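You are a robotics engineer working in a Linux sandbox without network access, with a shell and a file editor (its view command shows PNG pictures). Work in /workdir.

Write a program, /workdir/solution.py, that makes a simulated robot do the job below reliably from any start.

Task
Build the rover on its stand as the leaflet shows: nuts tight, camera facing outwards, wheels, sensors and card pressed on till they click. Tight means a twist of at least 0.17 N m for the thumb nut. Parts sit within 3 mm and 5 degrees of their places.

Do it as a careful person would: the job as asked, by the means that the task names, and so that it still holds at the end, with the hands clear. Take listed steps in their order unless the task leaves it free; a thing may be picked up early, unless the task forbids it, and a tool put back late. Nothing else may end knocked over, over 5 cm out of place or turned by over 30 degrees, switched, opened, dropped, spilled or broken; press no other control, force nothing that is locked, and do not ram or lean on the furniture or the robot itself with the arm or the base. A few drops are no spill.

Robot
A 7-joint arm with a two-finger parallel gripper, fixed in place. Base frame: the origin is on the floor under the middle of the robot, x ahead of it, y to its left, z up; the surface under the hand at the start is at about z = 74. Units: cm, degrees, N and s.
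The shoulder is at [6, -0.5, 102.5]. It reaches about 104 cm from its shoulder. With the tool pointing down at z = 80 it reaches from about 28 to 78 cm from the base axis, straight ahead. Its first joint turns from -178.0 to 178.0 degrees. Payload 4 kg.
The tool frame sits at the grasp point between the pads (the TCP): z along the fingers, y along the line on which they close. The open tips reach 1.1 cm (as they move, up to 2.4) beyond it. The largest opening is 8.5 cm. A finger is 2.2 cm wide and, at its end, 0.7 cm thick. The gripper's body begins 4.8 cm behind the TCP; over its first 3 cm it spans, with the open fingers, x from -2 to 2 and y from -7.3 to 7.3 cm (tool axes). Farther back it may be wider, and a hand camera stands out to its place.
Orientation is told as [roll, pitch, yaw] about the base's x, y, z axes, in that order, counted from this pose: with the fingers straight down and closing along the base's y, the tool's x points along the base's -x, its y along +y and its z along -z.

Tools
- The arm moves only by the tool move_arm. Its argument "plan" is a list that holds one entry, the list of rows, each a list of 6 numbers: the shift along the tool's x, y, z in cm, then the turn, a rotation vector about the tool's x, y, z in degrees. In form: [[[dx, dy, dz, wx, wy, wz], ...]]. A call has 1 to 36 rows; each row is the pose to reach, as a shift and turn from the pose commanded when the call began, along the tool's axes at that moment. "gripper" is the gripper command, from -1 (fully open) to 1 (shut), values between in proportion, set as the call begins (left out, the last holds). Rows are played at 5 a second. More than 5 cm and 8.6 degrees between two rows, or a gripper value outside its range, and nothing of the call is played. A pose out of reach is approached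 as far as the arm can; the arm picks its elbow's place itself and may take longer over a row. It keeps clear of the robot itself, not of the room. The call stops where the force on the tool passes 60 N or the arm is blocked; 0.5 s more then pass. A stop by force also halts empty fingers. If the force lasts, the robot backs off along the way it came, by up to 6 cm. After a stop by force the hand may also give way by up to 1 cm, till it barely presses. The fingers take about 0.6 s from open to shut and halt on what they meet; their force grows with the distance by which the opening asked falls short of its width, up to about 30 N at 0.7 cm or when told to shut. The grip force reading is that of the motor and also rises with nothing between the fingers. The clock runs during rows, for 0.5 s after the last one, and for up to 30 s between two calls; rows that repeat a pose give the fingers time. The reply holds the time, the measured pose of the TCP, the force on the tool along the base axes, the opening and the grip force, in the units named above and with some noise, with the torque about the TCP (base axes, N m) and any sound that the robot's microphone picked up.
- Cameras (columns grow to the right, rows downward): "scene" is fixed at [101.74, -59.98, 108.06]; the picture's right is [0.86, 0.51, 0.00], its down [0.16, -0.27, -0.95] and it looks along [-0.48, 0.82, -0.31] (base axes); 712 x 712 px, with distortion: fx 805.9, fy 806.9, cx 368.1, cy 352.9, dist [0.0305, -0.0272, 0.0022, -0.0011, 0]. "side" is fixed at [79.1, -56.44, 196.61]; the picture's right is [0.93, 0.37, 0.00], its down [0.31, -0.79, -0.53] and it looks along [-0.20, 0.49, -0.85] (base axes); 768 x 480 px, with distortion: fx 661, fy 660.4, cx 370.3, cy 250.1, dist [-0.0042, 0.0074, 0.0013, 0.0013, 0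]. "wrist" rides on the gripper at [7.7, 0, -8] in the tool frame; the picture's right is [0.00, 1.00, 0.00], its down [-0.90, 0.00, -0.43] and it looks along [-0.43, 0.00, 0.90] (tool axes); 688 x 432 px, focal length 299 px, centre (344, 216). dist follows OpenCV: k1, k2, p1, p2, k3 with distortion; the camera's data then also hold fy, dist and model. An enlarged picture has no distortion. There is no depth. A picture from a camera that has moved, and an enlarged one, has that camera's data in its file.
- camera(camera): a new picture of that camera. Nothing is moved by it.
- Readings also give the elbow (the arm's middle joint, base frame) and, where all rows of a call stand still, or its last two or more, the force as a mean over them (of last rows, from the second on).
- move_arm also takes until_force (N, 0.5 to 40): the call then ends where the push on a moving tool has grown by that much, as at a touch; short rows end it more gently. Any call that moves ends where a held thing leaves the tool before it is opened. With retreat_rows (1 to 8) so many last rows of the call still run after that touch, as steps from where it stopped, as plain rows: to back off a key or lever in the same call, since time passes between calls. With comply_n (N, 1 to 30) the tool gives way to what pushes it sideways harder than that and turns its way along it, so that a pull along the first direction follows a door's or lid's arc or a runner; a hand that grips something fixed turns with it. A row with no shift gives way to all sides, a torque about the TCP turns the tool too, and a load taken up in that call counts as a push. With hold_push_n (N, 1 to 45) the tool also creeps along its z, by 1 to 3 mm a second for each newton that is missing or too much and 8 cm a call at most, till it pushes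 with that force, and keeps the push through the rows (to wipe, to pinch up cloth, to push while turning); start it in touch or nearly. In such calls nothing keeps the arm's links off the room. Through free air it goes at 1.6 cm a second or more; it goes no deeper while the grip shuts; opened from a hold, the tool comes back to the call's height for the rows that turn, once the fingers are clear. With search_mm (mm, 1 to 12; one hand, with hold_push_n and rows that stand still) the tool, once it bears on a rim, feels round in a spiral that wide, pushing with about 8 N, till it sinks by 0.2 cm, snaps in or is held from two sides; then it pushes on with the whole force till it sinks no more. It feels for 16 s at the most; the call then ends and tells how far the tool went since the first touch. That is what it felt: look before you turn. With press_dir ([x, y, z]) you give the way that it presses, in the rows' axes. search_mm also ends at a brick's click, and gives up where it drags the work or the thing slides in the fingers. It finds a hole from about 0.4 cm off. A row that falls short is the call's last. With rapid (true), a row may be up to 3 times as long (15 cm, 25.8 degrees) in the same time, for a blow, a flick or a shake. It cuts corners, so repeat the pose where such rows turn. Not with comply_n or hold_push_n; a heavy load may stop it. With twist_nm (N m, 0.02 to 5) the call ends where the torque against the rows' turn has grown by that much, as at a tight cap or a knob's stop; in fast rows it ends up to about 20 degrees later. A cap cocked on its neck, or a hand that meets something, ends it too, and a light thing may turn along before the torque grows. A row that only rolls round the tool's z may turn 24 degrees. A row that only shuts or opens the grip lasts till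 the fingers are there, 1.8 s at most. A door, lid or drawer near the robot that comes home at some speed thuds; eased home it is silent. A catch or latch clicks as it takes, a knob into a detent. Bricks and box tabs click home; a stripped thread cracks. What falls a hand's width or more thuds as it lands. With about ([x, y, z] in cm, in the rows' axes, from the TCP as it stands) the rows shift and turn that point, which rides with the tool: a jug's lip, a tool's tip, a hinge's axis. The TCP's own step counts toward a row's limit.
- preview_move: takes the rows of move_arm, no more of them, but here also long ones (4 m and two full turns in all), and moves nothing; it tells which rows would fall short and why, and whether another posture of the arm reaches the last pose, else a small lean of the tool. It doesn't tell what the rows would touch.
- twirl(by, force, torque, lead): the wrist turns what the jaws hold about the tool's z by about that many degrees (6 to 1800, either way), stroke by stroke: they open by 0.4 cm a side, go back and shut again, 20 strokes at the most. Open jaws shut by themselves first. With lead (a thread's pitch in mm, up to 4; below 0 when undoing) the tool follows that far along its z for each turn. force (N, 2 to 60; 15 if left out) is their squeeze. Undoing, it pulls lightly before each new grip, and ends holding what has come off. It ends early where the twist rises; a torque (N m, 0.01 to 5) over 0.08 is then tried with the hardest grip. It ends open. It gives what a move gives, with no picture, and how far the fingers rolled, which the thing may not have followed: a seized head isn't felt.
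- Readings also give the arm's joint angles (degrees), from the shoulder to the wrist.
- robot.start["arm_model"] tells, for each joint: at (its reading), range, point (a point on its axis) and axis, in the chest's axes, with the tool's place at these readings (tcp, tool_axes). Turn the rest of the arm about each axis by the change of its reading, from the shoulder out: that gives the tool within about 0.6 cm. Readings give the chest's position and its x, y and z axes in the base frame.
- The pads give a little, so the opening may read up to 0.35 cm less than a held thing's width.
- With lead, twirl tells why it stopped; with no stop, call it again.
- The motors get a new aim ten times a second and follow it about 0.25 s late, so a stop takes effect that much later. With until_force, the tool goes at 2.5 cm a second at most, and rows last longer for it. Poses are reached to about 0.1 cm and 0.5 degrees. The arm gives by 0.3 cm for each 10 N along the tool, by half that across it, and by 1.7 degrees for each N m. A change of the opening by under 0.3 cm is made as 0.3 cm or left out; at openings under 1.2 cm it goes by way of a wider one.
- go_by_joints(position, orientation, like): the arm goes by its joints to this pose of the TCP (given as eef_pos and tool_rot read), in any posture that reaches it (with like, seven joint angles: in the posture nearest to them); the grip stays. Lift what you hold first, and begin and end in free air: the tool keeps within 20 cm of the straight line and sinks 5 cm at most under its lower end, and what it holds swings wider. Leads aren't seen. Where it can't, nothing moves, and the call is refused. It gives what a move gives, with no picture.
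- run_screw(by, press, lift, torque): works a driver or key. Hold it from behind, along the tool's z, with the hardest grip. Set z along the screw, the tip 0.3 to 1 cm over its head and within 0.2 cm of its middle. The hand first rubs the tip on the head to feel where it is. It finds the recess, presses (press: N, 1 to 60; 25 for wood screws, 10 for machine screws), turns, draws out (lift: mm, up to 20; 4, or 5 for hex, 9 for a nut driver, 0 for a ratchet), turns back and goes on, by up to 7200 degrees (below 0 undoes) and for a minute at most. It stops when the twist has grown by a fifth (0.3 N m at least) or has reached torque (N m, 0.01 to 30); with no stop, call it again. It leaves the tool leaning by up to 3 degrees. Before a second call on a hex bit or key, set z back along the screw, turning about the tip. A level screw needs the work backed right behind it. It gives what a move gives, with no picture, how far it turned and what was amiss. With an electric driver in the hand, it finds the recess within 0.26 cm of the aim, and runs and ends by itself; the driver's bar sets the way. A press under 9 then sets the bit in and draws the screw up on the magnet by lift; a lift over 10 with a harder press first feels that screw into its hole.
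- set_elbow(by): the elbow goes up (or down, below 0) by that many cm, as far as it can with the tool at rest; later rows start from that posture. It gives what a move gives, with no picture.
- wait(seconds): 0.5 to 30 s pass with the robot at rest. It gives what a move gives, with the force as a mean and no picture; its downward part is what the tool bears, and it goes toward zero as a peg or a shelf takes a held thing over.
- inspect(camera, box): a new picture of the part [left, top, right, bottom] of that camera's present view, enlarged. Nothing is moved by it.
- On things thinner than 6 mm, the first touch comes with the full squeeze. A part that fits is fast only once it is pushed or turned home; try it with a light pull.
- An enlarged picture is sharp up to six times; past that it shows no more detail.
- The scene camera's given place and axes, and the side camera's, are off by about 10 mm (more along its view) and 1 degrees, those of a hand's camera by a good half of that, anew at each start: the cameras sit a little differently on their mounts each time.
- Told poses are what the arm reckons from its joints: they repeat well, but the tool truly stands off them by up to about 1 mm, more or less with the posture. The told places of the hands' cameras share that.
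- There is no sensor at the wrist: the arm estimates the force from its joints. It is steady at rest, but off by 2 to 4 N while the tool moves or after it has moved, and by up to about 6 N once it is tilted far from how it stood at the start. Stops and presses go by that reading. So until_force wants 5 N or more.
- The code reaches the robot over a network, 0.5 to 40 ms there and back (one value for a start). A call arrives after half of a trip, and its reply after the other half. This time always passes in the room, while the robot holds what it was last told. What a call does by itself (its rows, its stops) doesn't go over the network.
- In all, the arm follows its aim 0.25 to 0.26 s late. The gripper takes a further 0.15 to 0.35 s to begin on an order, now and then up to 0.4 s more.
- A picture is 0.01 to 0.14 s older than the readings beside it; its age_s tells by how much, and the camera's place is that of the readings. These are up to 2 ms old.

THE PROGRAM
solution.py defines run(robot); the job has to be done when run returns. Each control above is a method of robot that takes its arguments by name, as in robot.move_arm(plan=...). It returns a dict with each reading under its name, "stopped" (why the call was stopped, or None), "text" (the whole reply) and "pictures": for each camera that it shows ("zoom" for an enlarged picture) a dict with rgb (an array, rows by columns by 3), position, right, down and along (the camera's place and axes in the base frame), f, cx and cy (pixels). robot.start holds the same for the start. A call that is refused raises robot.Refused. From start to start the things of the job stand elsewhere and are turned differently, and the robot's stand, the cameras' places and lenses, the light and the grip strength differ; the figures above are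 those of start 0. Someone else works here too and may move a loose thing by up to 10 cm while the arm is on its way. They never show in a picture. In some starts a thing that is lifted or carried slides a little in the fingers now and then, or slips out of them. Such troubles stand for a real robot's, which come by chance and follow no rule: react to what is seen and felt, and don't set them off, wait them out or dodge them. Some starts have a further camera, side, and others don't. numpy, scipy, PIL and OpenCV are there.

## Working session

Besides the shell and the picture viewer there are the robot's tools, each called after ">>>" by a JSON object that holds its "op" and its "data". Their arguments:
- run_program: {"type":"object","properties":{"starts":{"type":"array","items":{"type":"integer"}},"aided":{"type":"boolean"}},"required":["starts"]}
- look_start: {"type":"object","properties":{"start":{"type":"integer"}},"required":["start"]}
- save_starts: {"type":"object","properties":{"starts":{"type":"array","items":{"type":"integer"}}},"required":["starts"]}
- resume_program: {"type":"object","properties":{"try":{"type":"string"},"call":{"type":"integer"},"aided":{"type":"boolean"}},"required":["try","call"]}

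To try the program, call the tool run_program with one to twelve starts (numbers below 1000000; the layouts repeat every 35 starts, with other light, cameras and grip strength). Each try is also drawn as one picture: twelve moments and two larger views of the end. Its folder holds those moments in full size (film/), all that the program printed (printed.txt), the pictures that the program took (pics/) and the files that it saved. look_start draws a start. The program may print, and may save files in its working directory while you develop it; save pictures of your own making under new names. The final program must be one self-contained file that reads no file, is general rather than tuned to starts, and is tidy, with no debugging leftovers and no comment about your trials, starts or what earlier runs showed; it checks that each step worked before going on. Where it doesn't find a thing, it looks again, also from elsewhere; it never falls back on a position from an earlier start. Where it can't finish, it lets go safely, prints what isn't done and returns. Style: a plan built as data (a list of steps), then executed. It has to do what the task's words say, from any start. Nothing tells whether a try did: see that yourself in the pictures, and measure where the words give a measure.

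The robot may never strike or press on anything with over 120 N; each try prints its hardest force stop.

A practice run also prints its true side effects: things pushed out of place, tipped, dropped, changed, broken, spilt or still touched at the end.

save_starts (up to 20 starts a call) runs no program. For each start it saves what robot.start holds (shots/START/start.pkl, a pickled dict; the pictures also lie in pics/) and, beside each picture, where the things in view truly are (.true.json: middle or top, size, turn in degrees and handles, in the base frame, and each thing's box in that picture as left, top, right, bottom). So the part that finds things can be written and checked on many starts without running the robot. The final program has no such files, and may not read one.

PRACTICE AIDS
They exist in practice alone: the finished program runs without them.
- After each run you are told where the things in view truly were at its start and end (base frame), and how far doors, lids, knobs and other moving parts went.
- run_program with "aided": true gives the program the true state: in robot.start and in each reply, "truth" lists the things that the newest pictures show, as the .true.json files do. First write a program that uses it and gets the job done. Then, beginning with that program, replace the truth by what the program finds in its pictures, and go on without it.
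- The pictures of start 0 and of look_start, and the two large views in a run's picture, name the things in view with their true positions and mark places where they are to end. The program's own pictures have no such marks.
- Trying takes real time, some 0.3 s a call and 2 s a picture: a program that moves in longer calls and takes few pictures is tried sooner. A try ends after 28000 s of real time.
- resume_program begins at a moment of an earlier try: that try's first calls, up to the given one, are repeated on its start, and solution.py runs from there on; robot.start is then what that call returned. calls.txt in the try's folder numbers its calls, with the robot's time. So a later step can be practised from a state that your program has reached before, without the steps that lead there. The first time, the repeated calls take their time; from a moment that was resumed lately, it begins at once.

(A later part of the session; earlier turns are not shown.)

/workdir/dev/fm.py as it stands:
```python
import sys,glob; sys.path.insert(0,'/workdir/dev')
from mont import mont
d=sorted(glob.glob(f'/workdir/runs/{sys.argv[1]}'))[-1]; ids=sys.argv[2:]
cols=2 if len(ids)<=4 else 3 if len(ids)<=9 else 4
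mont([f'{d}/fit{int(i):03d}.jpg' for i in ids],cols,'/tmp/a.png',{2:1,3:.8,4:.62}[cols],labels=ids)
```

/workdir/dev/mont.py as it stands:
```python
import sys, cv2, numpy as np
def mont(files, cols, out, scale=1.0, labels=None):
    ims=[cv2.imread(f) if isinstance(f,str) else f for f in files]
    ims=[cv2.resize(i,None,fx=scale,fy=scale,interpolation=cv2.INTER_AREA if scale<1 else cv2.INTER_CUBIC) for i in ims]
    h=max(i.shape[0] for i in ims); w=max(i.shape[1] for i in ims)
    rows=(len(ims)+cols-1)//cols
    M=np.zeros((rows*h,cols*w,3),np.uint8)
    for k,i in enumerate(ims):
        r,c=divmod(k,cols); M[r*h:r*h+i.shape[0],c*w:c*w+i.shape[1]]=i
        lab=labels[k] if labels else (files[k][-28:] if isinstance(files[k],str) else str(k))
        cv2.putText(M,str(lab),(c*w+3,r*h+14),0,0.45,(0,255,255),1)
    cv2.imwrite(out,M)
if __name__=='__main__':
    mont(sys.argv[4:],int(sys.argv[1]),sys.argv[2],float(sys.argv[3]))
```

>>> {"op": "run_program", "data": {"starts": [112,113,114,115,116,118,119,120,121,1004]}}

```text
start 112: the program ran to its end; ended at 1837 s after 1302 calls; force stops 0; side effects: none; picture: runs/026_start112/film.png
truly, at the start (base frame, cm): rover chassis middle [30.5, 55.9, 77.2], turned -68.0 degrees; gear motor middle [52.9, 36.3, 75.1], turned -63.0 degrees; gear motor middle [49.9, 19.2, 75.1], turned -27.0 degrees; gear motor middle [48.8, 27.6, 75.1], turned -42.0 degrees; gear motor middle [59.7, 27.0, 75.1], turned -30.0 degrees; battery pack middle [39.2, 70.0, 75.1], turned 96.0 degrees; motor clamp middle [63.7, 48.1, 74.6], turned 10.0 degrees; deck spacer middle [64.5, 36.1, 74.9], turned -171.0 degrees; motor clamp middle [39.1, 44.6, 74.6], turned -136.0 degrees; deck spacer middle [68.5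, 9.3, 74.9], turned -20.0 degrees; rover deck middle [16.2, 76.5, 74.8], turned 84.0 degrees; rover wheel middle [67.4, 23.6, 74.9], turned -123.0 degrees; rover wheel middle [60.1, 7.1, 74.9], turned 125.0 degrees; rover wheel middle [77.4, 36.3, 74.9], turned 81.0 degrees; rover wheel middle [76.9, 0.7, 74.9], turned 133.0 degrees; thumb nut middle [36.0, 32.1, 74.6], turned -177.0 degrees
truly, at the end (base frame, cm): rover chassis middle [44.6, 46.2, 80.2], turned -45.0 degrees; gear motor middle [43.8, 39.7, 79.4], turned -45.0 degrees; gear motor middle [51.1, 47.0, 79.4], turned -45.0 degrees; gear motor middle [38.5, 44.9, 77.8], turned -45.0 degrees; gear motor middle [45.9, 52.2, 77.8], turned -45.0 degrees; battery pack middle [44.8, 46.0, 78.6], turned 135.0 degrees; motor clamp middle [51.4, 25.2, 74.6], turned 0.0 degrees; deck spacer middle [64.5, 36.1, 74.9], turned -171.0 degrees; motor clamp middle [31.7, 55.4, 74.6], turned -180.0 degrees; deck spacer middle [68.5, 9.3, 74.9], turned -20.0 degrees; rover deck middle [16.2, 76.5, 74.8], turned 84.0 degrees; rover wheel middle [67.4, 23.6, 74.9], turned -123.0 degrees; rover wheel middle [60.1, 7.1, 74.9], turned 125.0 degrees; rover wheel middle [77.4, 36.3, 74.9], turned 81.0 degrees; rover wheel middle [76.9, 0.7, 74.9], turned 133.0 degrees; thumb nut middle [36.0, 32.1, 74.6], turned -177.0 degrees
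battery in its bay: the battery is not where it was
clamp over its post: the clamp does not go home
clamp over its post: the clamp does not go home
clamp over its post: the clamp does not go home
clamp over its post: the clamp does not go home
clamp over its post: the clamp does not go home
clamp over its post: the clamp does not go home
The chassis may have left its place.
The motor may have left its place.
The motor may have left its place.
The motor may have left its place.
The motor may have left its place.
The battery may have left its place.
FAILED real 2928 cpu 99 MB 261

start 113: the program ran to its end; ended at 1223 s after 683 calls; force stops 0; side effects: none; picture: runs/026_start113/film.png
truly, at the start (base frame, cm): rover chassis middle [28.0, 35.4, 77.2], turned -59.0 degrees; gear motor middle [51.2, 15.7, 75.1], turned -9.0 degrees; gear motor middle [48.5, 2.2, 75.1], turned -44.0 degrees; gear motor middle [44.6, 13.1, 75.1], turned -55.0 degrees; gear motor middle [56.1, 18.5, 75.1], turned -45.0 degrees; battery pack middle [9.5, 52.8, 75.1], turned -45.0 degrees; motor clamp middle [35.3, 61.1, 74.6], turned 159.0 degrees; deck spacer middle [51.8, 46.6, 74.9], turned 98.0 degrees; motor clamp middle [37.6, 48.7, 74.6], turned -124.0 degrees; deck spacer middle [74.7, 27.6, 74.9], turned -102.0 degrees; rover deck middle [19.3, 57.7, 74.8], turned 30.0 degrees; rover wheel middle [39.6, 19.5, 74.9], turned 51.0 degrees; rover wheel middle [53.8, -4.3, 74.9], turned -176.0 degrees; rover wheel middle [51.2, 31.7, 74.9], turned 22.0 degrees; rover wheel middle [67.6, 1.6, 74.9], turned -101.0 degrees; thumb nut middle [36.8, 8.6, 74.6], turned 33.0 degrees
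truly, at the end (base frame, cm): rover chassis middle [39.5, 29.5, 80.2], turned -45.0 degrees; gear motor middle [33.2, 28.5, 78.5], turned 174.0 degrees; gear motor middle [40.5, 35.9, 78.5], turned -139.0 degrees; gear motor middle [38.5, 23.2, 78.5], turned -172.0 degrees; gear motor middle [45.8, 30.6, 78.5], turned -133.0 degrees; battery pack middle [39.5, 29.5, 78.5], turned -45.0 degrees; motor clamp middle [43.1, 33.2, 79.8], turned 135.0 degrees; deck spacer middle [35.8, 25.9, 81.3], turned 39.0 degrees; motor clamp middle [35.8, 25.8, 79.8], turned 135.0 degrees; deck spacer middle [43.1, 33.2, 81.3], turned -130.0 degrees; rover deck middle [40.5, 30.6, 83.0], turned -44.0 degrees; rover wheel middle [38.6, 37.7, 78.5], turned -135.0 degrees; rover wheel middle [31.3, 30.4, 78.5], turned -134.0 degrees; rover wheel middle [47.7, 28.7, 78.5], turned 45.0 degrees; rover wheel middle [40.4, 21.3, 78.5], turned -135.0 degrees; thumb nut middle [35.8, 25.9, 83.2], turned 26.0 degrees
The thumb nut may have left its place.
ALL DONE real 2628 cpu 81 MB 260

start 114: the program ran to its end; ended at 1250 s after 716 calls; force stops 0; side effects: none; picture: runs/026_start114/film.png
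truly, at the start (base frame, cm): rover chassis middle [44.1, 46.2, 77.2], turned -49.0 degrees; gear motor middle [51.4, 10.4, 75.1], turned -24.0 degrees; gear motor middle [55.7, 4.1, 75.1], turned -42.0 degrees; gear motor middle [61.2, 16.5, 75.1], turned -42.0 degrees; gear motor middle [54.6, 15.1, 75.1], turned -31.0 degrees; battery pack middle [15.0, 43.6, 75.1], turned 134.0 degrees; motor clamp middle [46.8, 21.4, 74.6], turned -151.0 degrees; deck spacer middle [60.8, 39.8, 74.9], turned 122.0 degrees; motor clamp middle [57.0, 27.2, 74.6], turned 164.0 degrees; deck spacer middle [66.3, 42.4, 74.9], turned -154.0 degrees; rover deck middle [19.7, 58.8, 74.8], turned -133.0 degrees; rover wheel middle [69.5, 10.4, 74.9], turned -30.0 degrees; rover wheel middle [89.3, 3.8, 74.9], turned 89.0 degrees; rover wheel middle [65.7, 0.1, 74.9], turned -29.0 degrees; rover wheel middle [67.8, 23.2, 74.9], turned -81.0 degrees; thumb nut middle [29.7, 40.4, 74.6], turned 1.0 degrees
truly, at the end (base frame, cm): rover chassis middle [50.1, 33.1, 80.2], turned -44.0 degrees; gear motor middle [43.7, 32.0, 78.5], turned -98.0 degrees; gear motor middle [51.0, 39.4, 78.5], turned -139.0 degrees; gear motor middle [56.4, 34.2, 78.5], turned -129.0 degrees; gear motor middle [49.1, 26.7, 78.5], turned -91.0 degrees; battery pack middle [50.1, 33.1, 78.5], turned 136.0 degrees; motor clamp middle [53.7, 36.8, 79.8], turned 136.0 degrees; deck spacer middle [46.4, 29.4, 81.3], turned 105.0 degrees; motor clamp middle [46.4, 29.4, 79.8], turned -45.0 degrees; deck spacer middle [53.7, 36.8, 81.2], turned -126.0 degrees; rover deck middle [49.0, 32.1, 83.0], turned 136.0 degrees; rover wheel middle [69.5, 10.4, 74.9], turned -30.0 degrees; rover wheel middle [89.3,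 3.8, 74.9], turned 89.0 degrees; rover wheel middle [65.7, 0.1, 74.9], turned -29.0 degrees; rover wheel middle [67.8, 23.2, 74.9], turned -81.0 degrees; thumb nut middle [46.4, 29.4, 83.2], turned -53.0 degrees
camera in its socket, facing outwards: the camera is not where it was
camera in its socket, facing outwards: the camera can't be made out in the fingers
lidar in its socket: the arm did not arrive: None
lidar in its socket: the arm did not arrive: None
lidar in its socket: the arm did not arrive: None
lidar in its socket: the arm did not arrive: None
lidar in its socket: the arm did not arrive: None
lidar in its socket: the arm did not arrive: None
The thumb nut may have left its place.
The thumb nut may have left its place.
FAILED real 2617 cpu 71 MB 260

start 115: the program ran to its end; ended at 2251 s after 1341 calls; force stops 0; side effects: none; picture: runs/026_start115/film.png
truly, at the start (base frame, cm): rover chassis middle [34.9, 33.4, 77.2], turned -136.0 degrees; gear motor middle [55.3, 10.0, 75.1], turned -30.0 degrees; gear motor middle [59.1, 2.8, 75.1], turned -54.0 degrees; gear motor middle [59.1, 12.7, 75.1], turned -45.0 degrees; gear motor middle [63.9, 6.1, 75.1], turned -22.0 degrees; battery pack middle [40.5, 42.2, 75.1], turned 116.0 degrees; motor clamp middle [50.9, 59.8, 74.6], turned 106.0 degrees; deck spacer middle [71.7, 21.6, 74.9], turned -28.0 degrees; motor clamp middle [46.4, 48.5, 74.6], turned -31.0 degrees; deck spacer middle [52.5, 6.2, 74.9], turned 133.0 degrees; rover deck middle [20.1, 52.7, 74.8], turned -105.0 degrees; rover wheel middle [77.3, 5.5, 74.9], turned -71.0 degrees; rover wheel middle [72.0, -8.9, 74.9], turned 173.0 degrees; rover wheel middle [66.4, 34.2, 74.9], turned 15.0 degrees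; rover wheel middle [65.7, 15.9, 74.9], turned 37.0 degrees; thumb nut middle [60.1, 26.7, 74.6], turned 61.0 degrees
truly, at the end (base frame, cm): rover chassis middle [53.6, 29.6, 80.2], turned 134.0 degrees; gear motor middle [52.5, 23.3, 78.5], turned 39.0 degrees; gear motor middle [59.9, 30.5, 78.5], turned -1.0 degrees; gear motor middle [47.2, 28.6, 78.5], turned 50.0 degrees; gear motor middle [54.7, 35.9, 78.5], turned 9.0 degrees; battery pack middle [53.5, 29.6, 78.5], turned 134.0 degrees; motor clamp middle [57.3, 33.2, 79.8], turned -46.0 degrees; deck spacer middle [57.3, 33.2, 81.3], turned -28.0 degrees; motor clamp middle [49.9, 25.9, 79.8], turned -45.0 degrees; deck spacer middle [49.9, 25.9, 81.3], turned 163.0 degrees; rover deck middle [52.6, 28.5, 82.9], turned 135.0 degrees; rover wheel middle [45.4, 30.5, 78.5], turned 45.0 degrees; rover wheel middle [61.8, 28.6, 78.5], turned -136.0 degrees; rover wheel middle [50.3, 46.4, 76.8], turned 90.0 degrees; rover wheel middle [54.4, 21.4, 78.5], turned 45.0 degrees; thumb nut middle [49.9, 25.9, 83.2], turned 62.0 degrees
wheel on its shaft: the arm did not arrive: stopped in row 19: the held thing left the tool; the commanded pose is now the measured one
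wheel on its shaft: the wheel does not go home
wheel on its shaft: the wheel does not go home
wheel on its shaft: the wheel does not go home
wheel on its shaft: the wheel does not go home
wheel on its shaft: the wheel does not go home
The thumb nut may have left its place.
The camera may have left its place.
FAILED real 5095 cpu 105 MB 264

start 116: the program ran to its end; ended at 1439 s after 832 calls; force stops 0; side effects: none; picture: runs/026_start116/film.png
truly, at the start (base frame, cm): rover chassis middle [29.3, 36.5, 77.2], turned -40.0 degrees; gear motor middle [61.5, 11.3, 75.1], turned -40.0 degrees; gear motor middle [51.0, 4.9, 75.1], turned -9.0 degrees; gear motor middle [52.2, 12.1, 75.1], turned -45.0 degrees; gear motor middle [59.5, 5.3, 75.1], turned -51.0 degrees; battery pack middle [10.3, 44.8, 75.1], turned -44.0 degrees; motor clamp middle [45.6, 49.0, 74.6], turned 91.0 degrees; deck spacer middle [78.1, 3.6, 74.9], turned 4.0 degrees; motor clamp middle [35.7, 24.9, 74.6], turned -85.0 degrees; deck spacer middle [61.7, 25.7, 74.9], turned 17.0 degrees; rover deck middle [30.8, 63.4, 74.8], turned 80.0 degrees; rover wheel middle [73.9, -3.1, 74.9], turned -162.0 degrees; rover wheel middle [71.1, -13.4, 74.9], turned 72.0 degrees; rover wheel middle [58.0, 36.2, 74.9], turned 130.0 degrees; rover wheel middle [53.0, 21.6, 74.9], turned 53.0 degrees; thumb nut middle [69.7, 31.5, 74.6], turned -16.0 degrees
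truly, at the end (base frame, cm): rover chassis middle [46.5, 29.6, 80.2], turned -45.0 degrees; gear motor middle [52.8, 30.6, 78.5], turned -12.0 degrees; gear motor middle [40.2, 28.5, 78.5], turned 49.0 degrees; gear motor middle [45.5, 23.2, 78.5], turned 41.0 degrees; gear motor middle [47.5, 35.9, 78.5], turned 10.0 degrees; battery pack middle [46.5, 29.6, 78.5], turned -45.0 degrees; motor clamp middle [50.1, 33.3, 79.8], turned -45.0 degrees; deck spacer middle [50.1, 33.3, 81.3], turned 81.0 degrees; motor clamp middle [42.8, 25.9, 79.8], turned -45.0 degrees; deck spacer middle [42.8, 25.9, 81.3], turned 15.0 degrees; rover deck middle [45.5, 28.5, 82.9], turned 136.0 degrees; rover wheel middle [73.9, -3.1, 74.9], turned -162.0 degrees; rover wheel middle [71.1, -13.4, 74.9], turned 72.0 degrees; rover wheel middle [9.9, 60.9, 74.9], turned -173.0 degrees; rover wheel middle [28.2, 40.1, 74.9], turned 130.0 degrees; thumb nut middle [50.2, 33.3, 83.2], turned 123.0 degrees
battery in its bay: the arm did not arrive: stopped in row 6: the held thing left the tool; the commanded pose is now the measured one
battery in its bay: the arm did not arrive: stopped in row 9: the held thing left the tool; the commanded pose is now the measured one
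thumb nut tight on its post: the arm did not arrive: stopped in row 1: the held thing left the tool; the commanded pose is now the measured one
thumb nut tight on its post: the arm did not arrive: stopped in row 2: the held thing left the tool; the commanded pose is now the measured one
thumb nut tight on its post: the arm did not arrive: stopped in row 4: the held thing left the tool; the commanded pose is now the measured one
wheel on its shaft: the arm did not arrive: stopped in row 1: the held thing left the tool; the commanded pose is now the measured one
wheel on its shaft: the arm did not arrive: stopped in row 10: the held thing left the tool; the commanded pose is now the measured one
wheel on its shaft: the arm did not arrive: None
wheel on its shaft: the arm did not arrive: None
wheel on its shaft: the arm did not arrive: None
wheel on its shaft: the arm did not arrive: None
The thumb nut may have left its place.
The thumb nut may have left its place.
FAILED real 2831 cpu 108 MB 261

start 118: the program ran to its end; ended at 1376 s after 775 calls; force stops 0; side effects: none; picture: runs/026_start118/film.png
truly, at the start (base frame, cm): rover chassis middle [31.4, 32.0, 77.2], turned 41.0 degrees; gear motor middle [43.6, 9.5, 75.1], turned -25.0 degrees; gear motor middle [51.1, -2.8, 75.1], turned -66.0 degrees; gear motor middle [53.2, 17.3, 75.1], turned -54.0 degrees; gear motor middle [54.6, 2.7, 75.1], turned -44.0 degrees; battery pack middle [10.2, 36.2, 75.1], turned 124.0 degrees; motor clamp middle [43.1, 53.1, 74.6], turned -89.0 degrees; deck spacer middle [46.1, 31.0, 74.9], turned -93.0 degrees; motor clamp middle [57.4, 35.9, 74.6], turned 120.0 degrees; deck spacer middle [34.0, 16.0, 74.9], turned 73.0 degrees; rover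 deck middle [21.6, 48.9, 74.8], turned -64.0 degrees; rover wheel middle [66.9, -9.1, 74.9], turned 15.0 degrees; rover wheel middle [63.3, -18.0, 74.9], turned -124.0 degrees; rover wheel middle [83.7, -15.7, 74.9], turned 113.0 degrees; rover wheel middle [89.7, -1.4, 74.9], turned -160.0 degrees; thumb nut middle [60.4, 18.7, 74.6], turned -33.0 degrees
truly, at the end (base frame, cm): rover chassis middle [46.5, 22.5, 80.2], turned -45.0 degrees; gear motor middle [52.9, 23.5, 78.5], turned 83.0 degrees; gear motor middle [40.2, 21.4, 78.5], turned 51.0 degrees; gear motor middle [47.6, 28.8, 78.5], turned 97.0 degrees; gear motor middle [45.6, 16.1, 78.5], turned 42.0 degrees; battery pack middle [46.6, 22.5, 78.5], turned 135.0 degrees; motor clamp middle [50.2, 26.1, 79.8], turned 135.0 degrees; deck spacer middle [50.2, 26.1, 81.3], turned -18.0 degrees; motor clamp middle [42.9, 18.8, 79.8], turned -45.0 degrees; deck spacer middle [42.9, 18.8, 81.2], turned 42.0 degrees; rover deck middle [47.6, 23.4, 83.0], turned -45.0 degrees; rover wheel middle [47.5, 14.3, 78.5], turned 45.0 degrees; rover wheel middle [38.4, 23.3, 78.5], turned 45.0 degrees; rover wheel middle [45.7, 30.7, 78.5], turned -135.0 degrees; rover wheel middle [54.8, 21.6, 78.5], turned -133.0 degrees; thumb nut middle [42.9, 18.8, 83.2], turned 129.0 degrees
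room: the spacer is not where it was
battery in its bay: the arm did not arrive: stopped in row 14: the held thing left the tool; the commanded pose is now the measured one
lidar in its socket: the arm did not arrive: stopped in row 6: the held thing left the tool; the commanded pose is now the measured one
The thumb nut may have left its place.
ALL DONE real 2851 cpu 105 MB 257

start 119: the program ran to its end; ended at 1182 s after 744 calls; force stops 0; side effects: none; picture: runs/026_start119/film.png
truly, at the start (base frame, cm): rover chassis middle [32.5, 45.8, 77.2], turned -116.0 degrees; gear motor middle [44.4, 12.2, 75.1], turned -39.0 degrees; gear motor middle [49.8, 7.1, 75.1], turned -57.0 degrees; gear motor middle [53.0, 20.8, 75.1], turned -22.0 degrees; gear motor middle [50.8, 14.3, 75.1], turned -31.0 degrees; battery pack middle [16.4, 40.5, 75.1], turned 139.0 degrees; motor clamp middle [37.3, 65.0, 74.6], turned 27.0 degrees; deck spacer middle [60.3, 26.8, 74.9], turned -74.0 degrees; motor clamp middle [51.4, 48.6, 74.6], turned 177.0 degrees; deck spacer middle [66.5, -6.3, 74.9], turned -147.0 degrees; rover deck middle [20.3, 68.8, 74.8], turned -82.0 degrees; rover wheel middle [61.8, 36.5, 74.9], turned -68.0 degrees; rover wheel middle [78.4, 6.1, 74.9], turned -102.0 degrees; rover wheel middle [61.1, 4.6, 74.9], turned -170.0 degrees; rover wheel middle [75.1, -5.8, 74.9], turned 153.0 degrees; thumb nut middle [37.2, 18.1, 74.6], turned -100.0 degrees
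truly, at the end (base frame, cm): rover chassis middle [43.0, 33.1, 80.2], turned -45.0 degrees; gear motor middle [44.4, 12.2, 75.1], turned -39.0 degrees; gear motor middle [49.8, 7.1, 75.1], turned -57.0 degrees; gear motor middle [44.1, 39.4, 78.5], turned 141.0 degrees; gear motor middle [50.8, 14.3, 75.1], turned -31.0 degrees; battery pack middle [43.0, 33.1, 78.5], turned 135.0 degrees; motor clamp middle [37.3, 65.0, 74.6], turned 27.0 degrees; deck spacer middle [60.3, 26.8, 74.9], turned -74.0 degrees; motor clamp middle [51.4, 48.6, 74.6], turned 177.0 degrees; deck spacer middle [66.5, -6.3, 74.9], turned -147.0 degrees; rover deck middle [20.3, 68.8, 74.8], turned -82.0 degrees; rover wheel middle [61.8, 36.5, 74.9], turned -68.0 degrees; rover wheel middle [78.4, 6.1, 74.9], turned -102.0 degrees; rover wheel middle [61.1, 4.6, 74.9], turned -170.0 degrees; rover wheel middle [75.1, -5.8, 74.9], turned 153.0 degrees; thumb nut middle [37.2, 18.1, 74.6], turned -100.0 degrees
motor in its pocket: the motor could not be taken up
motor in its pocket: the motor could not be taken up
motor in its pocket: the motor could not be taken up
motor in its pocket: the motor could not be taken up
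motor in its pocket: the motor could not be taken up
motor in its pocket: the motor could not be taken up
FAILED real 1519 cpu 159 MB 265

start 120: the program ran to its end; ended at 1586 s after 983 calls; force stops 0; side effects: none; picture: runs/026_start120/film.png
truly, at the start (base frame, cm): rover chassis middle [41.2, 42.6, 77.2], turned -142.0 degrees; gear motor middle [53.1, 15.9, 75.1], turned -44.0 degrees; gear motor middle [59.8, 10.8, 75.1], turned -29.0 degrees; gear motor middle [66.2, 26.6, 75.1], turned -19.0 degrees; gear motor middle [61.9, 18.6, 75.1], turned -49.0 degrees; battery pack middle [42.9, 74.1, 75.1], turned 109.0 degrees; motor clamp middle [72.0, 45.9, 74.6], turned 95.0 degrees; deck spacer middle [90.2, 11.5, 74.9], turned -123.0 degrees; motor clamp middle [47.4, 59.0, 74.6], turned -116.0 degrees; deck spacer middle [52.2, 45.7, 74.9], turned -16.0 degrees; rover deck middle [24.5, 56.3, 74.8], turned 148.0 degrees; rover wheel middle [64.7, 36.8, 74.9], turned -104.0 degrees; rover wheel middle [75.9, 4.4, 74.9], turned 138.0 degrees; rover wheel middle [92.3, 29.7, 74.9], turned 74.0 degrees; rover wheel middle [71.9, 17.4, 74.9], turned -147.0 degrees; thumb nut middle [77.5, 40.2, 74.6], turned -84.0 degrees
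truly, at the end (base frame, cm): rover chassis middle [53.6, 36.6, 80.2], turned -45.0 degrees; gear motor middle [54.5, 43.0, 78.5], turned -141.0 degrees; gear motor middle [52.6, 30.3, 78.5], turned -94.0 degrees; gear motor middle [59.9, 37.7, 78.5], turned -129.0 degrees; gear motor middle [47.2, 35.6, 78.5], turned -98.0 degrees; battery pack middle [53.6, 36.6, 78.5], turned -45.0 degrees; motor clamp middle [57.2, 40.3, 79.8], turned -44.0 degrees; deck spacer middle [49.9, 33.0, 81.3], turned 163.0 degrees; motor clamp middle [49.9, 33.0, 79.8], turned -45.0 degrees; deck spacer middle [57.2, 40.3, 81.2], turned -45.0 degrees; rover deck middle [52.5, 35.7, 83.0], turned 135.0 degrees; rover wheel middle [13.1, 66.6, 74.9], turned 0.0 degrees; rover wheel middle [75.9, 4.4, 74.9], turned 138.0 degrees; rover wheel middle [92.3, 29.7, 74.9], turned 74.0 degrees; rover wheel middle [71.9, 17.4, 74.9], turned -147.0 degrees; thumb nut middle [49.9, 33.0, 83.2], turned -106.0 degrees
room: the arm did not arrive: stopped in row 15: the held thing left the tool; the commanded pose is now the measured one
room: the camera is not where it was
room: the camera is not where it was
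chassis on the stand's pins: the fingers did not get hold of the chassis
card in its slot: there is no free way
card in its slot: there is no free way
card in its slot: there is no free way
card in its slot: there is no free way
card in its slot: there is no free way
card in its slot: there is no free way
The thumb nut may have left its place.
FAILED real 3004 cpu 182 MB 259

start 121: the program ran to its end; ended at 1258 s after 721 calls; force stops 0; side effects: none; picture: runs/026_start121/film.png
truly, at the start (base frame, cm): rover chassis middle [23.4, 35.7, 77.2], turned 134.0 degrees; gear motor middle [40.8, 9.7, 75.1], turned -71.0 degrees; gear motor middle [48.8, -0.6, 75.1], turned -7.0 degrees; gear motor middle [44.3, 17.6, 75.1], turned -21.0 degrees; gear motor middle [53.3, 14.0, 75.1], turned -54.0 degrees; battery pack middle [7.2, 39.0, 75.1], turned -47.0 degrees; motor clamp middle [28.9, 23.6, 74.6], turned 73.0 degrees; deck spacer middle [67.3, -6.5, 74.9], turned -15.0 degrees; motor clamp middle [31.1, 49.5, 74.6], turned 27.0 degrees; deck spacer middle [36.2, 29.3, 74.9], turned -95.0 degrees; rover deck middle [12.8, 52.3, 74.8], turned 13.0 degrees; rover wheel middle [56.9, 19.6, 74.9], turned -53.0 degrees; rover wheel middle [82.9, -5.1, 74.9], turned 38.0 degrees; rover wheel middle [73.1, 19.4, 74.9], turned 85.0 degrees; rover wheel middle [58.1, -7.1, 74.9], turned 34.0 degrees; thumb nut middle [42.6, 39.8, 74.6], turned 0.0 degrees
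truly, at the end (base frame, cm): rover chassis middle [43.0, 26.0, 80.2], turned 134.0 degrees; gear motor middle [41.9, 19.7, 78.5], turned 40.0 degrees; gear motor middle [49.4, 27.0, 78.5], turned 6.0 degrees; gear motor middle [44.1, 32.3, 78.5], turned 11.0 degrees; gear motor middle [36.7, 25.1, 78.5], turned 46.0 degrees; battery pack middle [43.1, 26.0, 78.5], turned -46.0 degrees; motor clamp middle [46.7, 29.7, 79.8], turned -45.0 degrees; deck spacer middle [46.7, 29.6, 81.3], turned 29.0 degrees; motor clamp middle [39.3, 22.4, 79.8], turned -45.0 degrees; deck spacer middle [39.3, 22.4, 81.2], turned -172.0 degrees; rover deck middle [44.0, 27.0, 83.0], turned -46.0 degrees; rover wheel middle [43.8, 17.8, 78.5], turned -136.0 degrees; rover wheel middle [42.2, 34.2, 78.5], turned -135.0 degrees; rover wheel middle [34.8, 27.0, 78.5], turned -136.0 degrees; rover wheel middle [51.3, 25.1, 78.5], turned 45.0 degrees; thumb nut middle [39.3, 22.4, 83.2], turned -138.0 degrees
battery in its bay: the battery is not where it was
The thumb nut may have left its place.
The thumb nut may have left its place.
ALL DONE real 2674 cpu 72 MB 260

start 1004: the program ran to its end; ended at 1618 s after 912 calls; force stops 0; side effects: rv wheel2 on the floor; rv clamp1 on the floor; rv spacer1 on the floor; picture: runs/026_start1004/film.png
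truly, at the start (base frame, cm): rover chassis middle [26.8, 43.9, 77.2], turned -50.0 degrees; gear motor middle [44.5, 19.8, 75.1], turned -43.0 degrees; gear motor middle [54.9, 9.8, 75.1], turned -75.0 degrees; gear motor middle [59.8, 25.5, 75.1], turned -70.0 degrees; gear motor middle [54.0, 19.2, 75.1], turned -28.0 degrees; battery pack middle [7.3, 57.5, 75.1], turned 107.0 degrees; motor clamp middle [42.3, 58.8, 74.6], turned 33.0 degrees; deck spacer middle [28.7, 30.5, 74.9], turned 30.0 degrees; motor clamp middle [52.4, 54.9, 74.6], turned -8.0 degrees; deck spacer middle [57.1, 43.7, 74.9], turned 79.0 degrees; rover deck middle [24.6, 67.7, 74.8], turned 143.0 degrees; rover wheel middle [65.4, 18.0, 74.9], turned -35.0 degrees; rover wheel middle [69.2, 4.6, 74.9], turned -90.0 degrees; rover wheel middle [44.1, 31.7, 74.9], turned -91.0 degrees; rover wheel middle [81.3, 10.2, 74.9], turned 38.0 degrees; thumb nut middle [47.9, 13.7, 74.6], turned -163.0 degrees
truly, at the end (base frame, cm): rover chassis middle [43.0, 40.2, 80.2], turned -45.0 degrees; gear motor middle [44.5, 19.8, 75.1], turned -43.0 degrees; gear motor middle [54.9, 9.8, 75.1], turned -75.0 degrees; gear motor middle [59.8, 25.5, 75.1], turned -70.0 degrees; gear motor middle [54.0, 19.2, 75.1], turned -28.0 degrees; battery pack middle [43.1, 40.2, 78.5], turned 135.0 degrees; motor clamp middle [42.3, 58.8, 74.6], turned 33.0 degrees; deck spacer middle [28.7, 30.5, 74.9], turned 30.0 degrees; motor clamp middle [59.4, -11.8, 0.6], turned -157.0 degrees; deck spacer middle [46.0, 3.3, 0.9], turned -15.0 degrees; rover deck middle [24.6, 67.7, 74.8], turned 143.0 degrees; rover wheel middle [65.4, 18.0, 74.9], turned -35.0 degrees; rover wheel middle [69.2, 4.6, 74.9],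 turned -90.0 degrees; rover wheel middle [61.7, -18.8, 2.8], turned -180.0 degrees; rover wheel middle [81.3, 10.2, 74.9], turned 38.0 degrees; thumb nut middle [47.9, 13.7, 74.6], turned -163.0 degrees
motor in its pocket: the motor could not be taken up
motor in its pocket: the motor could not be taken up
motor in its pocket: the motor could not be taken up
motor in its pocket: the motor could not be taken up
motor in its pocket: the motor could not be taken up
motor in its pocket: the motor could not be taken up
FAILED real 2133 cpu 340 MB 282
```

```bash
cd /workdir; sort -k2 -n /tmp/mem.log | tail -1; pkill -f mem.log; cat > dev/lg.sh <<'E'
#!/bin/bash
# lg.sh RUN FROMPATTERN LINES
sed 's/  */ /g; s/-0\. /0 /g; s/ 0\. / 0 /g; s/the commanded pose is now the measured one//' /workdir/runs/$1/log.txt | awk -v p="$2" '$0~p{f=1} f' | head -${3:-40} | cut -c1-${4:-150}
E
chmod +x dev/lg.sh; for s in 112 113 114 115 116 118 119 120 121 1004; do sed -n 2p runs/026_start$s/log.txt | sed 's/  */ /g'; done; dev/lg.sh 026_start112 "== 2 " 62
```

```text
18:04:12 2500 1483 6.31
 [-0.186 -0.215 0.481 -0.788 -0.015 0.372] 74.056 sta0.65 lea0.47 cha0.52 dec0.74 cla0.82 cla0.70 bat0.51 whe0.77 whe0.68 whe0.68 whe0.67 woo0.67 car0.73 mot0.49 mot0.48 mot0.45 mot0.44 lid0.57 thu0.74 thu0.56 cam0.64 spa0.72 spa0.68
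 [ 1.506 -0.355 -0.913 0.873 -0.118 -0.279] 73.941 sta0.49 lea0.43 cha0.51 dec0.57 cla0.66 cla0.62 bat0.63 whe0.58 whe0.51 whe0.50 whe0.46 woo0.65 car0.58 mot0.41 mot0.37 mot0.34 mot0.32 lid0.48 thu0.54 thu0.53 cam0.62 spa0.73 spa0.69
 [ 0.204 -0.686 0.415 -0.551 0.1 -0.211] 73.942 sta0.72 lea0.50 cha0.48 dec0.62 cla0.75 cla0.67 bat0.58 whe0.58 whe0.57 whe0.53 whe0.53 woo0.67 car0.59 mot0.47 mot0.43 mot0.36 mot0.32 lid0.50 thu0.67 thu0.55 cam0.74 spa0.73 spa0.73
 [ 0.669 0.328 -1.158 -0.344 0.106 0.107] 73.98 sta0.59 lea0.52 cha0.58 dec0.72 cla0.73 cla0.68 bat0.57 whe0.67 whe0.64 whe0.63 whe0.63 woo0.67 car0.61 mot0.51 mot0.49 mot0.46 mot0.44 lid0.54 thu0.71 thu0.71 cam0.51 spa0.76 spa0.74
 [ 0.044 0.328 -0.587 0.472 0.183 0.684] 73.983 sta0.68 lea0.45 cha0.51 dec0.66 cla0.77 cla0.66 bat0.50 whe0.57 whe0.56 whe0.56 whe0.55 woo0.66 car0.54 mot0.47 mot0.38 mot0.35 mot0.33 lid0.50 thu0.65 thu0.60 cam0.63 spa0.75 spa0.68
 [ 0.346 0.063 -0.548 0.019 -0.079 0.178] 73.995 sta0.73 lea0.50 cha0.58 dec0.74 cla0.77 cla0.73 bat0.56 whe0.71 whe0.69 whe0.67 whe0.64 woo0.70 car0.73 mot0.46 mot0.45 mot0.44 mot0.42 lid0.56 thu0.76 thu0.72 cam0.59 spa0.71 spa0.71
 [ 0.007 0.363 -1.363 0.458 -0.1 0.476] 74.038 sta0.60 lea0.45 cha0.47 dec0.70 cla0.70 cla0.68 bat0.54 whe0.61 whe0.57 whe0.57 whe0.56 woo0.65 car0.65 mot0.43 mot0.42 mot0.42 mot0.40 lid0.50 thu0.64 thu0.34 cam0.68 spa0.67 spa0.67
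 [-0.169 0.009 0.164 -0.004 0.097 -0.625] 73.966 sta0.64 lea0.46 cha0.54 dec0.60 cla0.64 cla0.63 bat0.49 whe0.57 whe0.56 whe0.56 whe0.55 woo0.67 car0.58 mot0.43 mot0.42 mot0.38 mot0.36 lid0.50 thu0.57 thu0.56 cam0.43 spa0.72 spa0.58
 [-0.226 -0.328 0.368 -0.361 -0.272 -0.065] 74.008 sta0.79 lea0.49 cha0.54 dec0.71 cla0.69 cla0.69 bat0.54 whe0.67 whe0.62 whe0.61 whe0.60 woo0.70 car0.64 mot0.47 mot0.47 mot0.43 mot0.41 lid0.54 thu0.66 thu0.65 cam0.60 spa0.70 spa0.66
 [-0.165 0.456 1.297 -0.408 -0.055 -0.3 ] 74.034 sta0.47 lea0.39 cha0.48 dec0.60 cla0.74 cla0.63 bat0.57 whe0.52 whe0.50 whe0.47 whe0.45 woo0.56 car0.47 mot0.35 mot0.34 lid0.47 thu0.58 thu0.31 cam0.67 spa0.69 spa0.47 mot0.39 mot0.31
 == 2 motor in its pocket 590.5
 [256] examine motor p112 0.55 [ 0 -0.03 0 0 0 -0.73]
 [257] grasp motor p113 0.50 [ 0.01 0.01 0 0 0 0.18]
 [258] check_grasp motor p114 0.55 [ 0.01 -0.03 0 0 0 0.02]
 [259] line_up chassis p115 0.52 [ 0.12 0.02 0.04 0 0 -0.27]
 push 6 [0.05 0.02 0.1 ] 
 lay True short -0.0 clicks 0 t 614.0 lean 0
 [260] verify motor p116 0.52 [ 0.02 0.01 0 0 0 -0.29]
 == 3 motor in its pocket 617.7
 [266] examine motor p118 0.65 [ 0.01 -0.01 0 0. 0 0.24]
 [267] grasp motor p119 0.58 [0. 0.01 0 0. 0 0.13]
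 [268] check_grasp motor p120 0.66 [-0.01 -0.04 0 -0.01 0 0.09]
 [269] line_up chassis p121 0.52 [0 -0.06 0.04 0 0 -0.18]
 push 6 [ 0.01 -0.03 0.04] 
 lay True short -0.06 clicks 0 t 645.7 lean 0
 [270] verify motor p122 0.55 [ 0.01 0.06 0 0 0. -0.1 ]
 == 4 motor in its pocket 649.6
 [274] examine motor p124 0.62 [ 0.03 0 0 0. 0 0.18]
 [275] grasp motor p125 0.59 [ 0 0.01 0 0 0 0.2 ]
 [276] check_grasp motor p126 0.52 [-0.05 -0.04 0 0 0 -0.01]
 [277] line_up chassis p127 0.51 [ 0.01 0.05 0.05 0 0 -0.11]
 push 6 [0.03 0.04 0.1 ] 
 lay True short -0.0 clicks 0 t 677.4 lean 0
 [278] verify motor p128 0.54 [ 0.07 -0.02 0 0. 0 -0.41]
 == 5 motor in its pocket 681.4
 [284] examine motor p130 0.62 [ 0.02 -0.02 0 0. 0 0.14]
 [285] grasp motor p131 0.58 [ 0.01 0.01 0 0 0 0.31]
 [286] check_grasp motor p132 0.66 [ 0.01 -0.02 0 -0.01 0.02 0.72]
 [287] line_up chassis p133 0.55 [-0.1 0 0.02 0 0 -0.06]
 push 6 [0.01 0 0.1 ] 
 lay True short 0.0 clicks 0 t 707.6 lean 0
 [288] verify motor p134 0.56 [ 0.05 0.03 0 0 0. -0.04]
 == 6 clamp over its post 711.5
 [291] examine clamp p136 0.85 [ 0.06 0.09 0 0. 0 -0.44]
 makeshift clamp True t 716.5 cpu 0.7 p 136
 [292] grasp clamp p137 0.72 [ 0.04 0.04 0 0 0 0.03]
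 [293] check_grasp clamp p138 0.83 [ 0.07 0 0 0. 0 0.34]
 push 5 [-0.01 0.05 0.1 ] 
 put_down t 736.3 cpu 0.3 p 138
 [300] examine clamp p140 0.60 [-0.01 -0.02 0 0 0 -0.21]
 [301] grasp clamp p141 0.64 [ 0.03 0.01 0 0 0 -0.02]
 [302] check_grasp clamp p142 0.79 [ 0.02 -0.03 0 0 -0.03 0.14]
 [303] line_up chassis p143 0.05 [ 0.2 -0.01 0.01 0 0 -0.09]
 push 6 [-0.03 0.02 4.24] 
 push 6 [-0.03 -0.03 4.27] 
 push 6 [0.02 0.06 4.25] 
 push 6 [ 0.05 -0.04 4.26] 
 push 6 [-0.02 0.02 4.24] 
 push 6 [-0.02 0 4.25] 
 push 6 [ 0.02 -0.03 4.26] 
 push 6 [0.01 0 4.26] 
 push 6 [-0.02 0.02 4.26] 
 push 6 [-0.02 0.01 4.25] 
 push 6 [ 0.05 -0.02 4.22] 
 push 6 [0.01 0.02 4.25] 
 push 6 [-0.07 -0.04 4.27] 
 push 6 [0.01 0.02 4.24] 
 push 6 [ 0.05 -0.04 4.24] 
 lay False short 4.14 clicks 0 t 803.9 lean 0
 [304] check_grasp clamp p144 0.70 [-0.01 0 0 0. -0.02 0.03]
 [305] line_up chassis p145 0.04 [ 0.03 0.04 0 0. 0 -0.01]
 push 6 [0.01 0.02 4.25] 
```

```bash
cd /workdir; dev/lg.sh 026_start112 "room" 150 | awk '/== 2 /{exit} 1' | grep -v "push\|check_grasp\|grasp " | cut -c1-90 | head -70; cd dev; python fm.py 026_start112 291 292 293 303
```

```text
 == None room 50.5
 [9] examine lidar p16 0.78 [ 0 0.01 0 0 0 0 ]
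 put_down t 112.2 cpu 1.8 p 18
 set_aside lidar t 112.2 cpu 3.2 p 18
 [18] examine motor p20 0.61 [ 0 -0.01 0 0 0 0.26]
 put_down t 137.9 cpu 0.2 p 22
 set_aside motor t 137.9 cpu 1.0 p 22
 [25] examine thumb nut p24 0.72 [ 0.01 0.02 0 0 0 0. ]
 put_down t 166.1 cpu 1.1 p 26
 set_aside thumb nut t 166.1 cpu 2.1 p 26
 [33] examine clamp p28 0.88 [0 0 0 0 0 0.02]
 put_down t 188.1 cpu 0.2 p 30
 set_aside clamp t 188.1 cpu 0.7 p 30
 [45] examine clamp p32 0.79 [-0.01 -0.03 0 0 0 -0.03]
 put_down t 208.8 cpu 0.2 p 34
 set_aside clamp t 208.8 cpu 0.9 p 34
 [57] examine clamp p36 0.78 [-0.01 -0.03 0 0 0 -0.01]
 put_down t 229.4 cpu 0.2 p 38
 set_aside clamp t 229.4 cpu 0.9 p 38
 [69] examine clamp p40 0.80 [-0.02 -0.02 0 0 0 -0.08]
 put_down t 250.1 cpu 0.2 p 42
 set_aside clamp t 250.1 cpu 0.9 p 42
 [81] examine clamp p44 0.78 [-0.01 -0.03 0 0 0 -0.06]
 put_down t 270.6 cpu 0.2 p 46
 set_aside clamp t 270.6 cpu 0.9 p 46
 [93] examine clamp p48 0.80 [ 0 -0.03 0 0 0 -0.04]
 put_down t 291.4 cpu 0.2 p 50
 set_aside clamp t 291.4 cpu 0.9 p 50
 [105] examine clamp p52 0.80 [-0.01 -0.03 0 0 0 -0.06]
 put_down t 312.3 cpu 0.2 p 54
 set_aside clamp t 312.3 cpu 0.9 p 54
 [117] examine clamp p56 0.80 [-0.01 -0.03 0 0 0 -0.03]
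 put_down t 333.0 cpu 0.2 p 58
 set_aside clamp t 333.0 cpu 0.8 p 58
 [129] examine clamp p60 0.80 [-0.02 -0.03 0 0 0 -0.08]
 put_down t 353.1 cpu 0.2 p 62
 set_aside clamp t 353.1 cpu 0.8 p 62
 [141] examine clamp p64 0.79 [0 -0.03 0 0 0 -0.06]
 put_down t 373.8 cpu 0.2 p 66
 set_aside clamp t 373.8 cpu 0.8 p 66
 [153] examine clamp p68 0.79 [-0.01 -0.03 0 0 0 -0.04]
 put_down t 394.1 cpu 0.2 p 70
 set_aside clamp t 394.1 cpu 0.8 p 70
 [165] examine clamp p72 0.79 [-0.01 -0.02 0 0 0 -0.04]
 put_down t 415.7 cpu 0.2 p 74
 set_aside clamp t 415.7 cpu 0.8 p 74
 [177] examine clamp p76 0.81 [-0.01 -0.03 0 0 0 -0.08]
 put_down t 436.3 cpu 0.2 p 78
 set_aside clamp t 436.3 cpu 0.8 p 78
 [189] examine clamp p80 0.79 [-0.01 -0.02 0 0 0 -0.04]
 put_down t 456.8 cpu 0.2 p 82
 set_aside clamp t 456.8 cpu 0.8 p 82
 [201] examine clamp p84 0.78 [-0.01 -0.03 0 0 0 -0.04]
 put_down t 477.3 cpu 0.2 p 86
 set_aside clamp t 477.3 cpu 0.8 p 86
 [213] examine clamp p88 0.79 [-0.01 -0.03 0 0 0 -0.03]
 put_down t 498.3 cpu 0.2 p 90
 set_aside clamp t 498.3 cpu 0.8 p 90
 [225] examine clamp p92 0.80 [-0.01 -0.03 0 0 0 -0.04]
 put_down t 519.3 cpu 0.2 p 94
 set_aside clamp t 519.3 cpu 0.8 p 94
 == 0 chassis on the stand's pins 519.3
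 [234] examine chassis p96 0.66 [ 0 0.01 0 0 0 0.01]
 [237] line_up stand p99 0.45 [ 0.09 0.07 0 0. 0 0 ]
 lay True short 0.07 clicks 0 t 543.0 lean 0
 [238] verify chassis p100 0.62 [-0.07 -0.07 0 0 0 0.06]
 == 1 battery in its bay 548.5
 [240] examine battery p102 0.81 [ 0.01 0 0. 0 0 -0.05]
battery in its bay: the battery is not where it was
 recover 556.8
```

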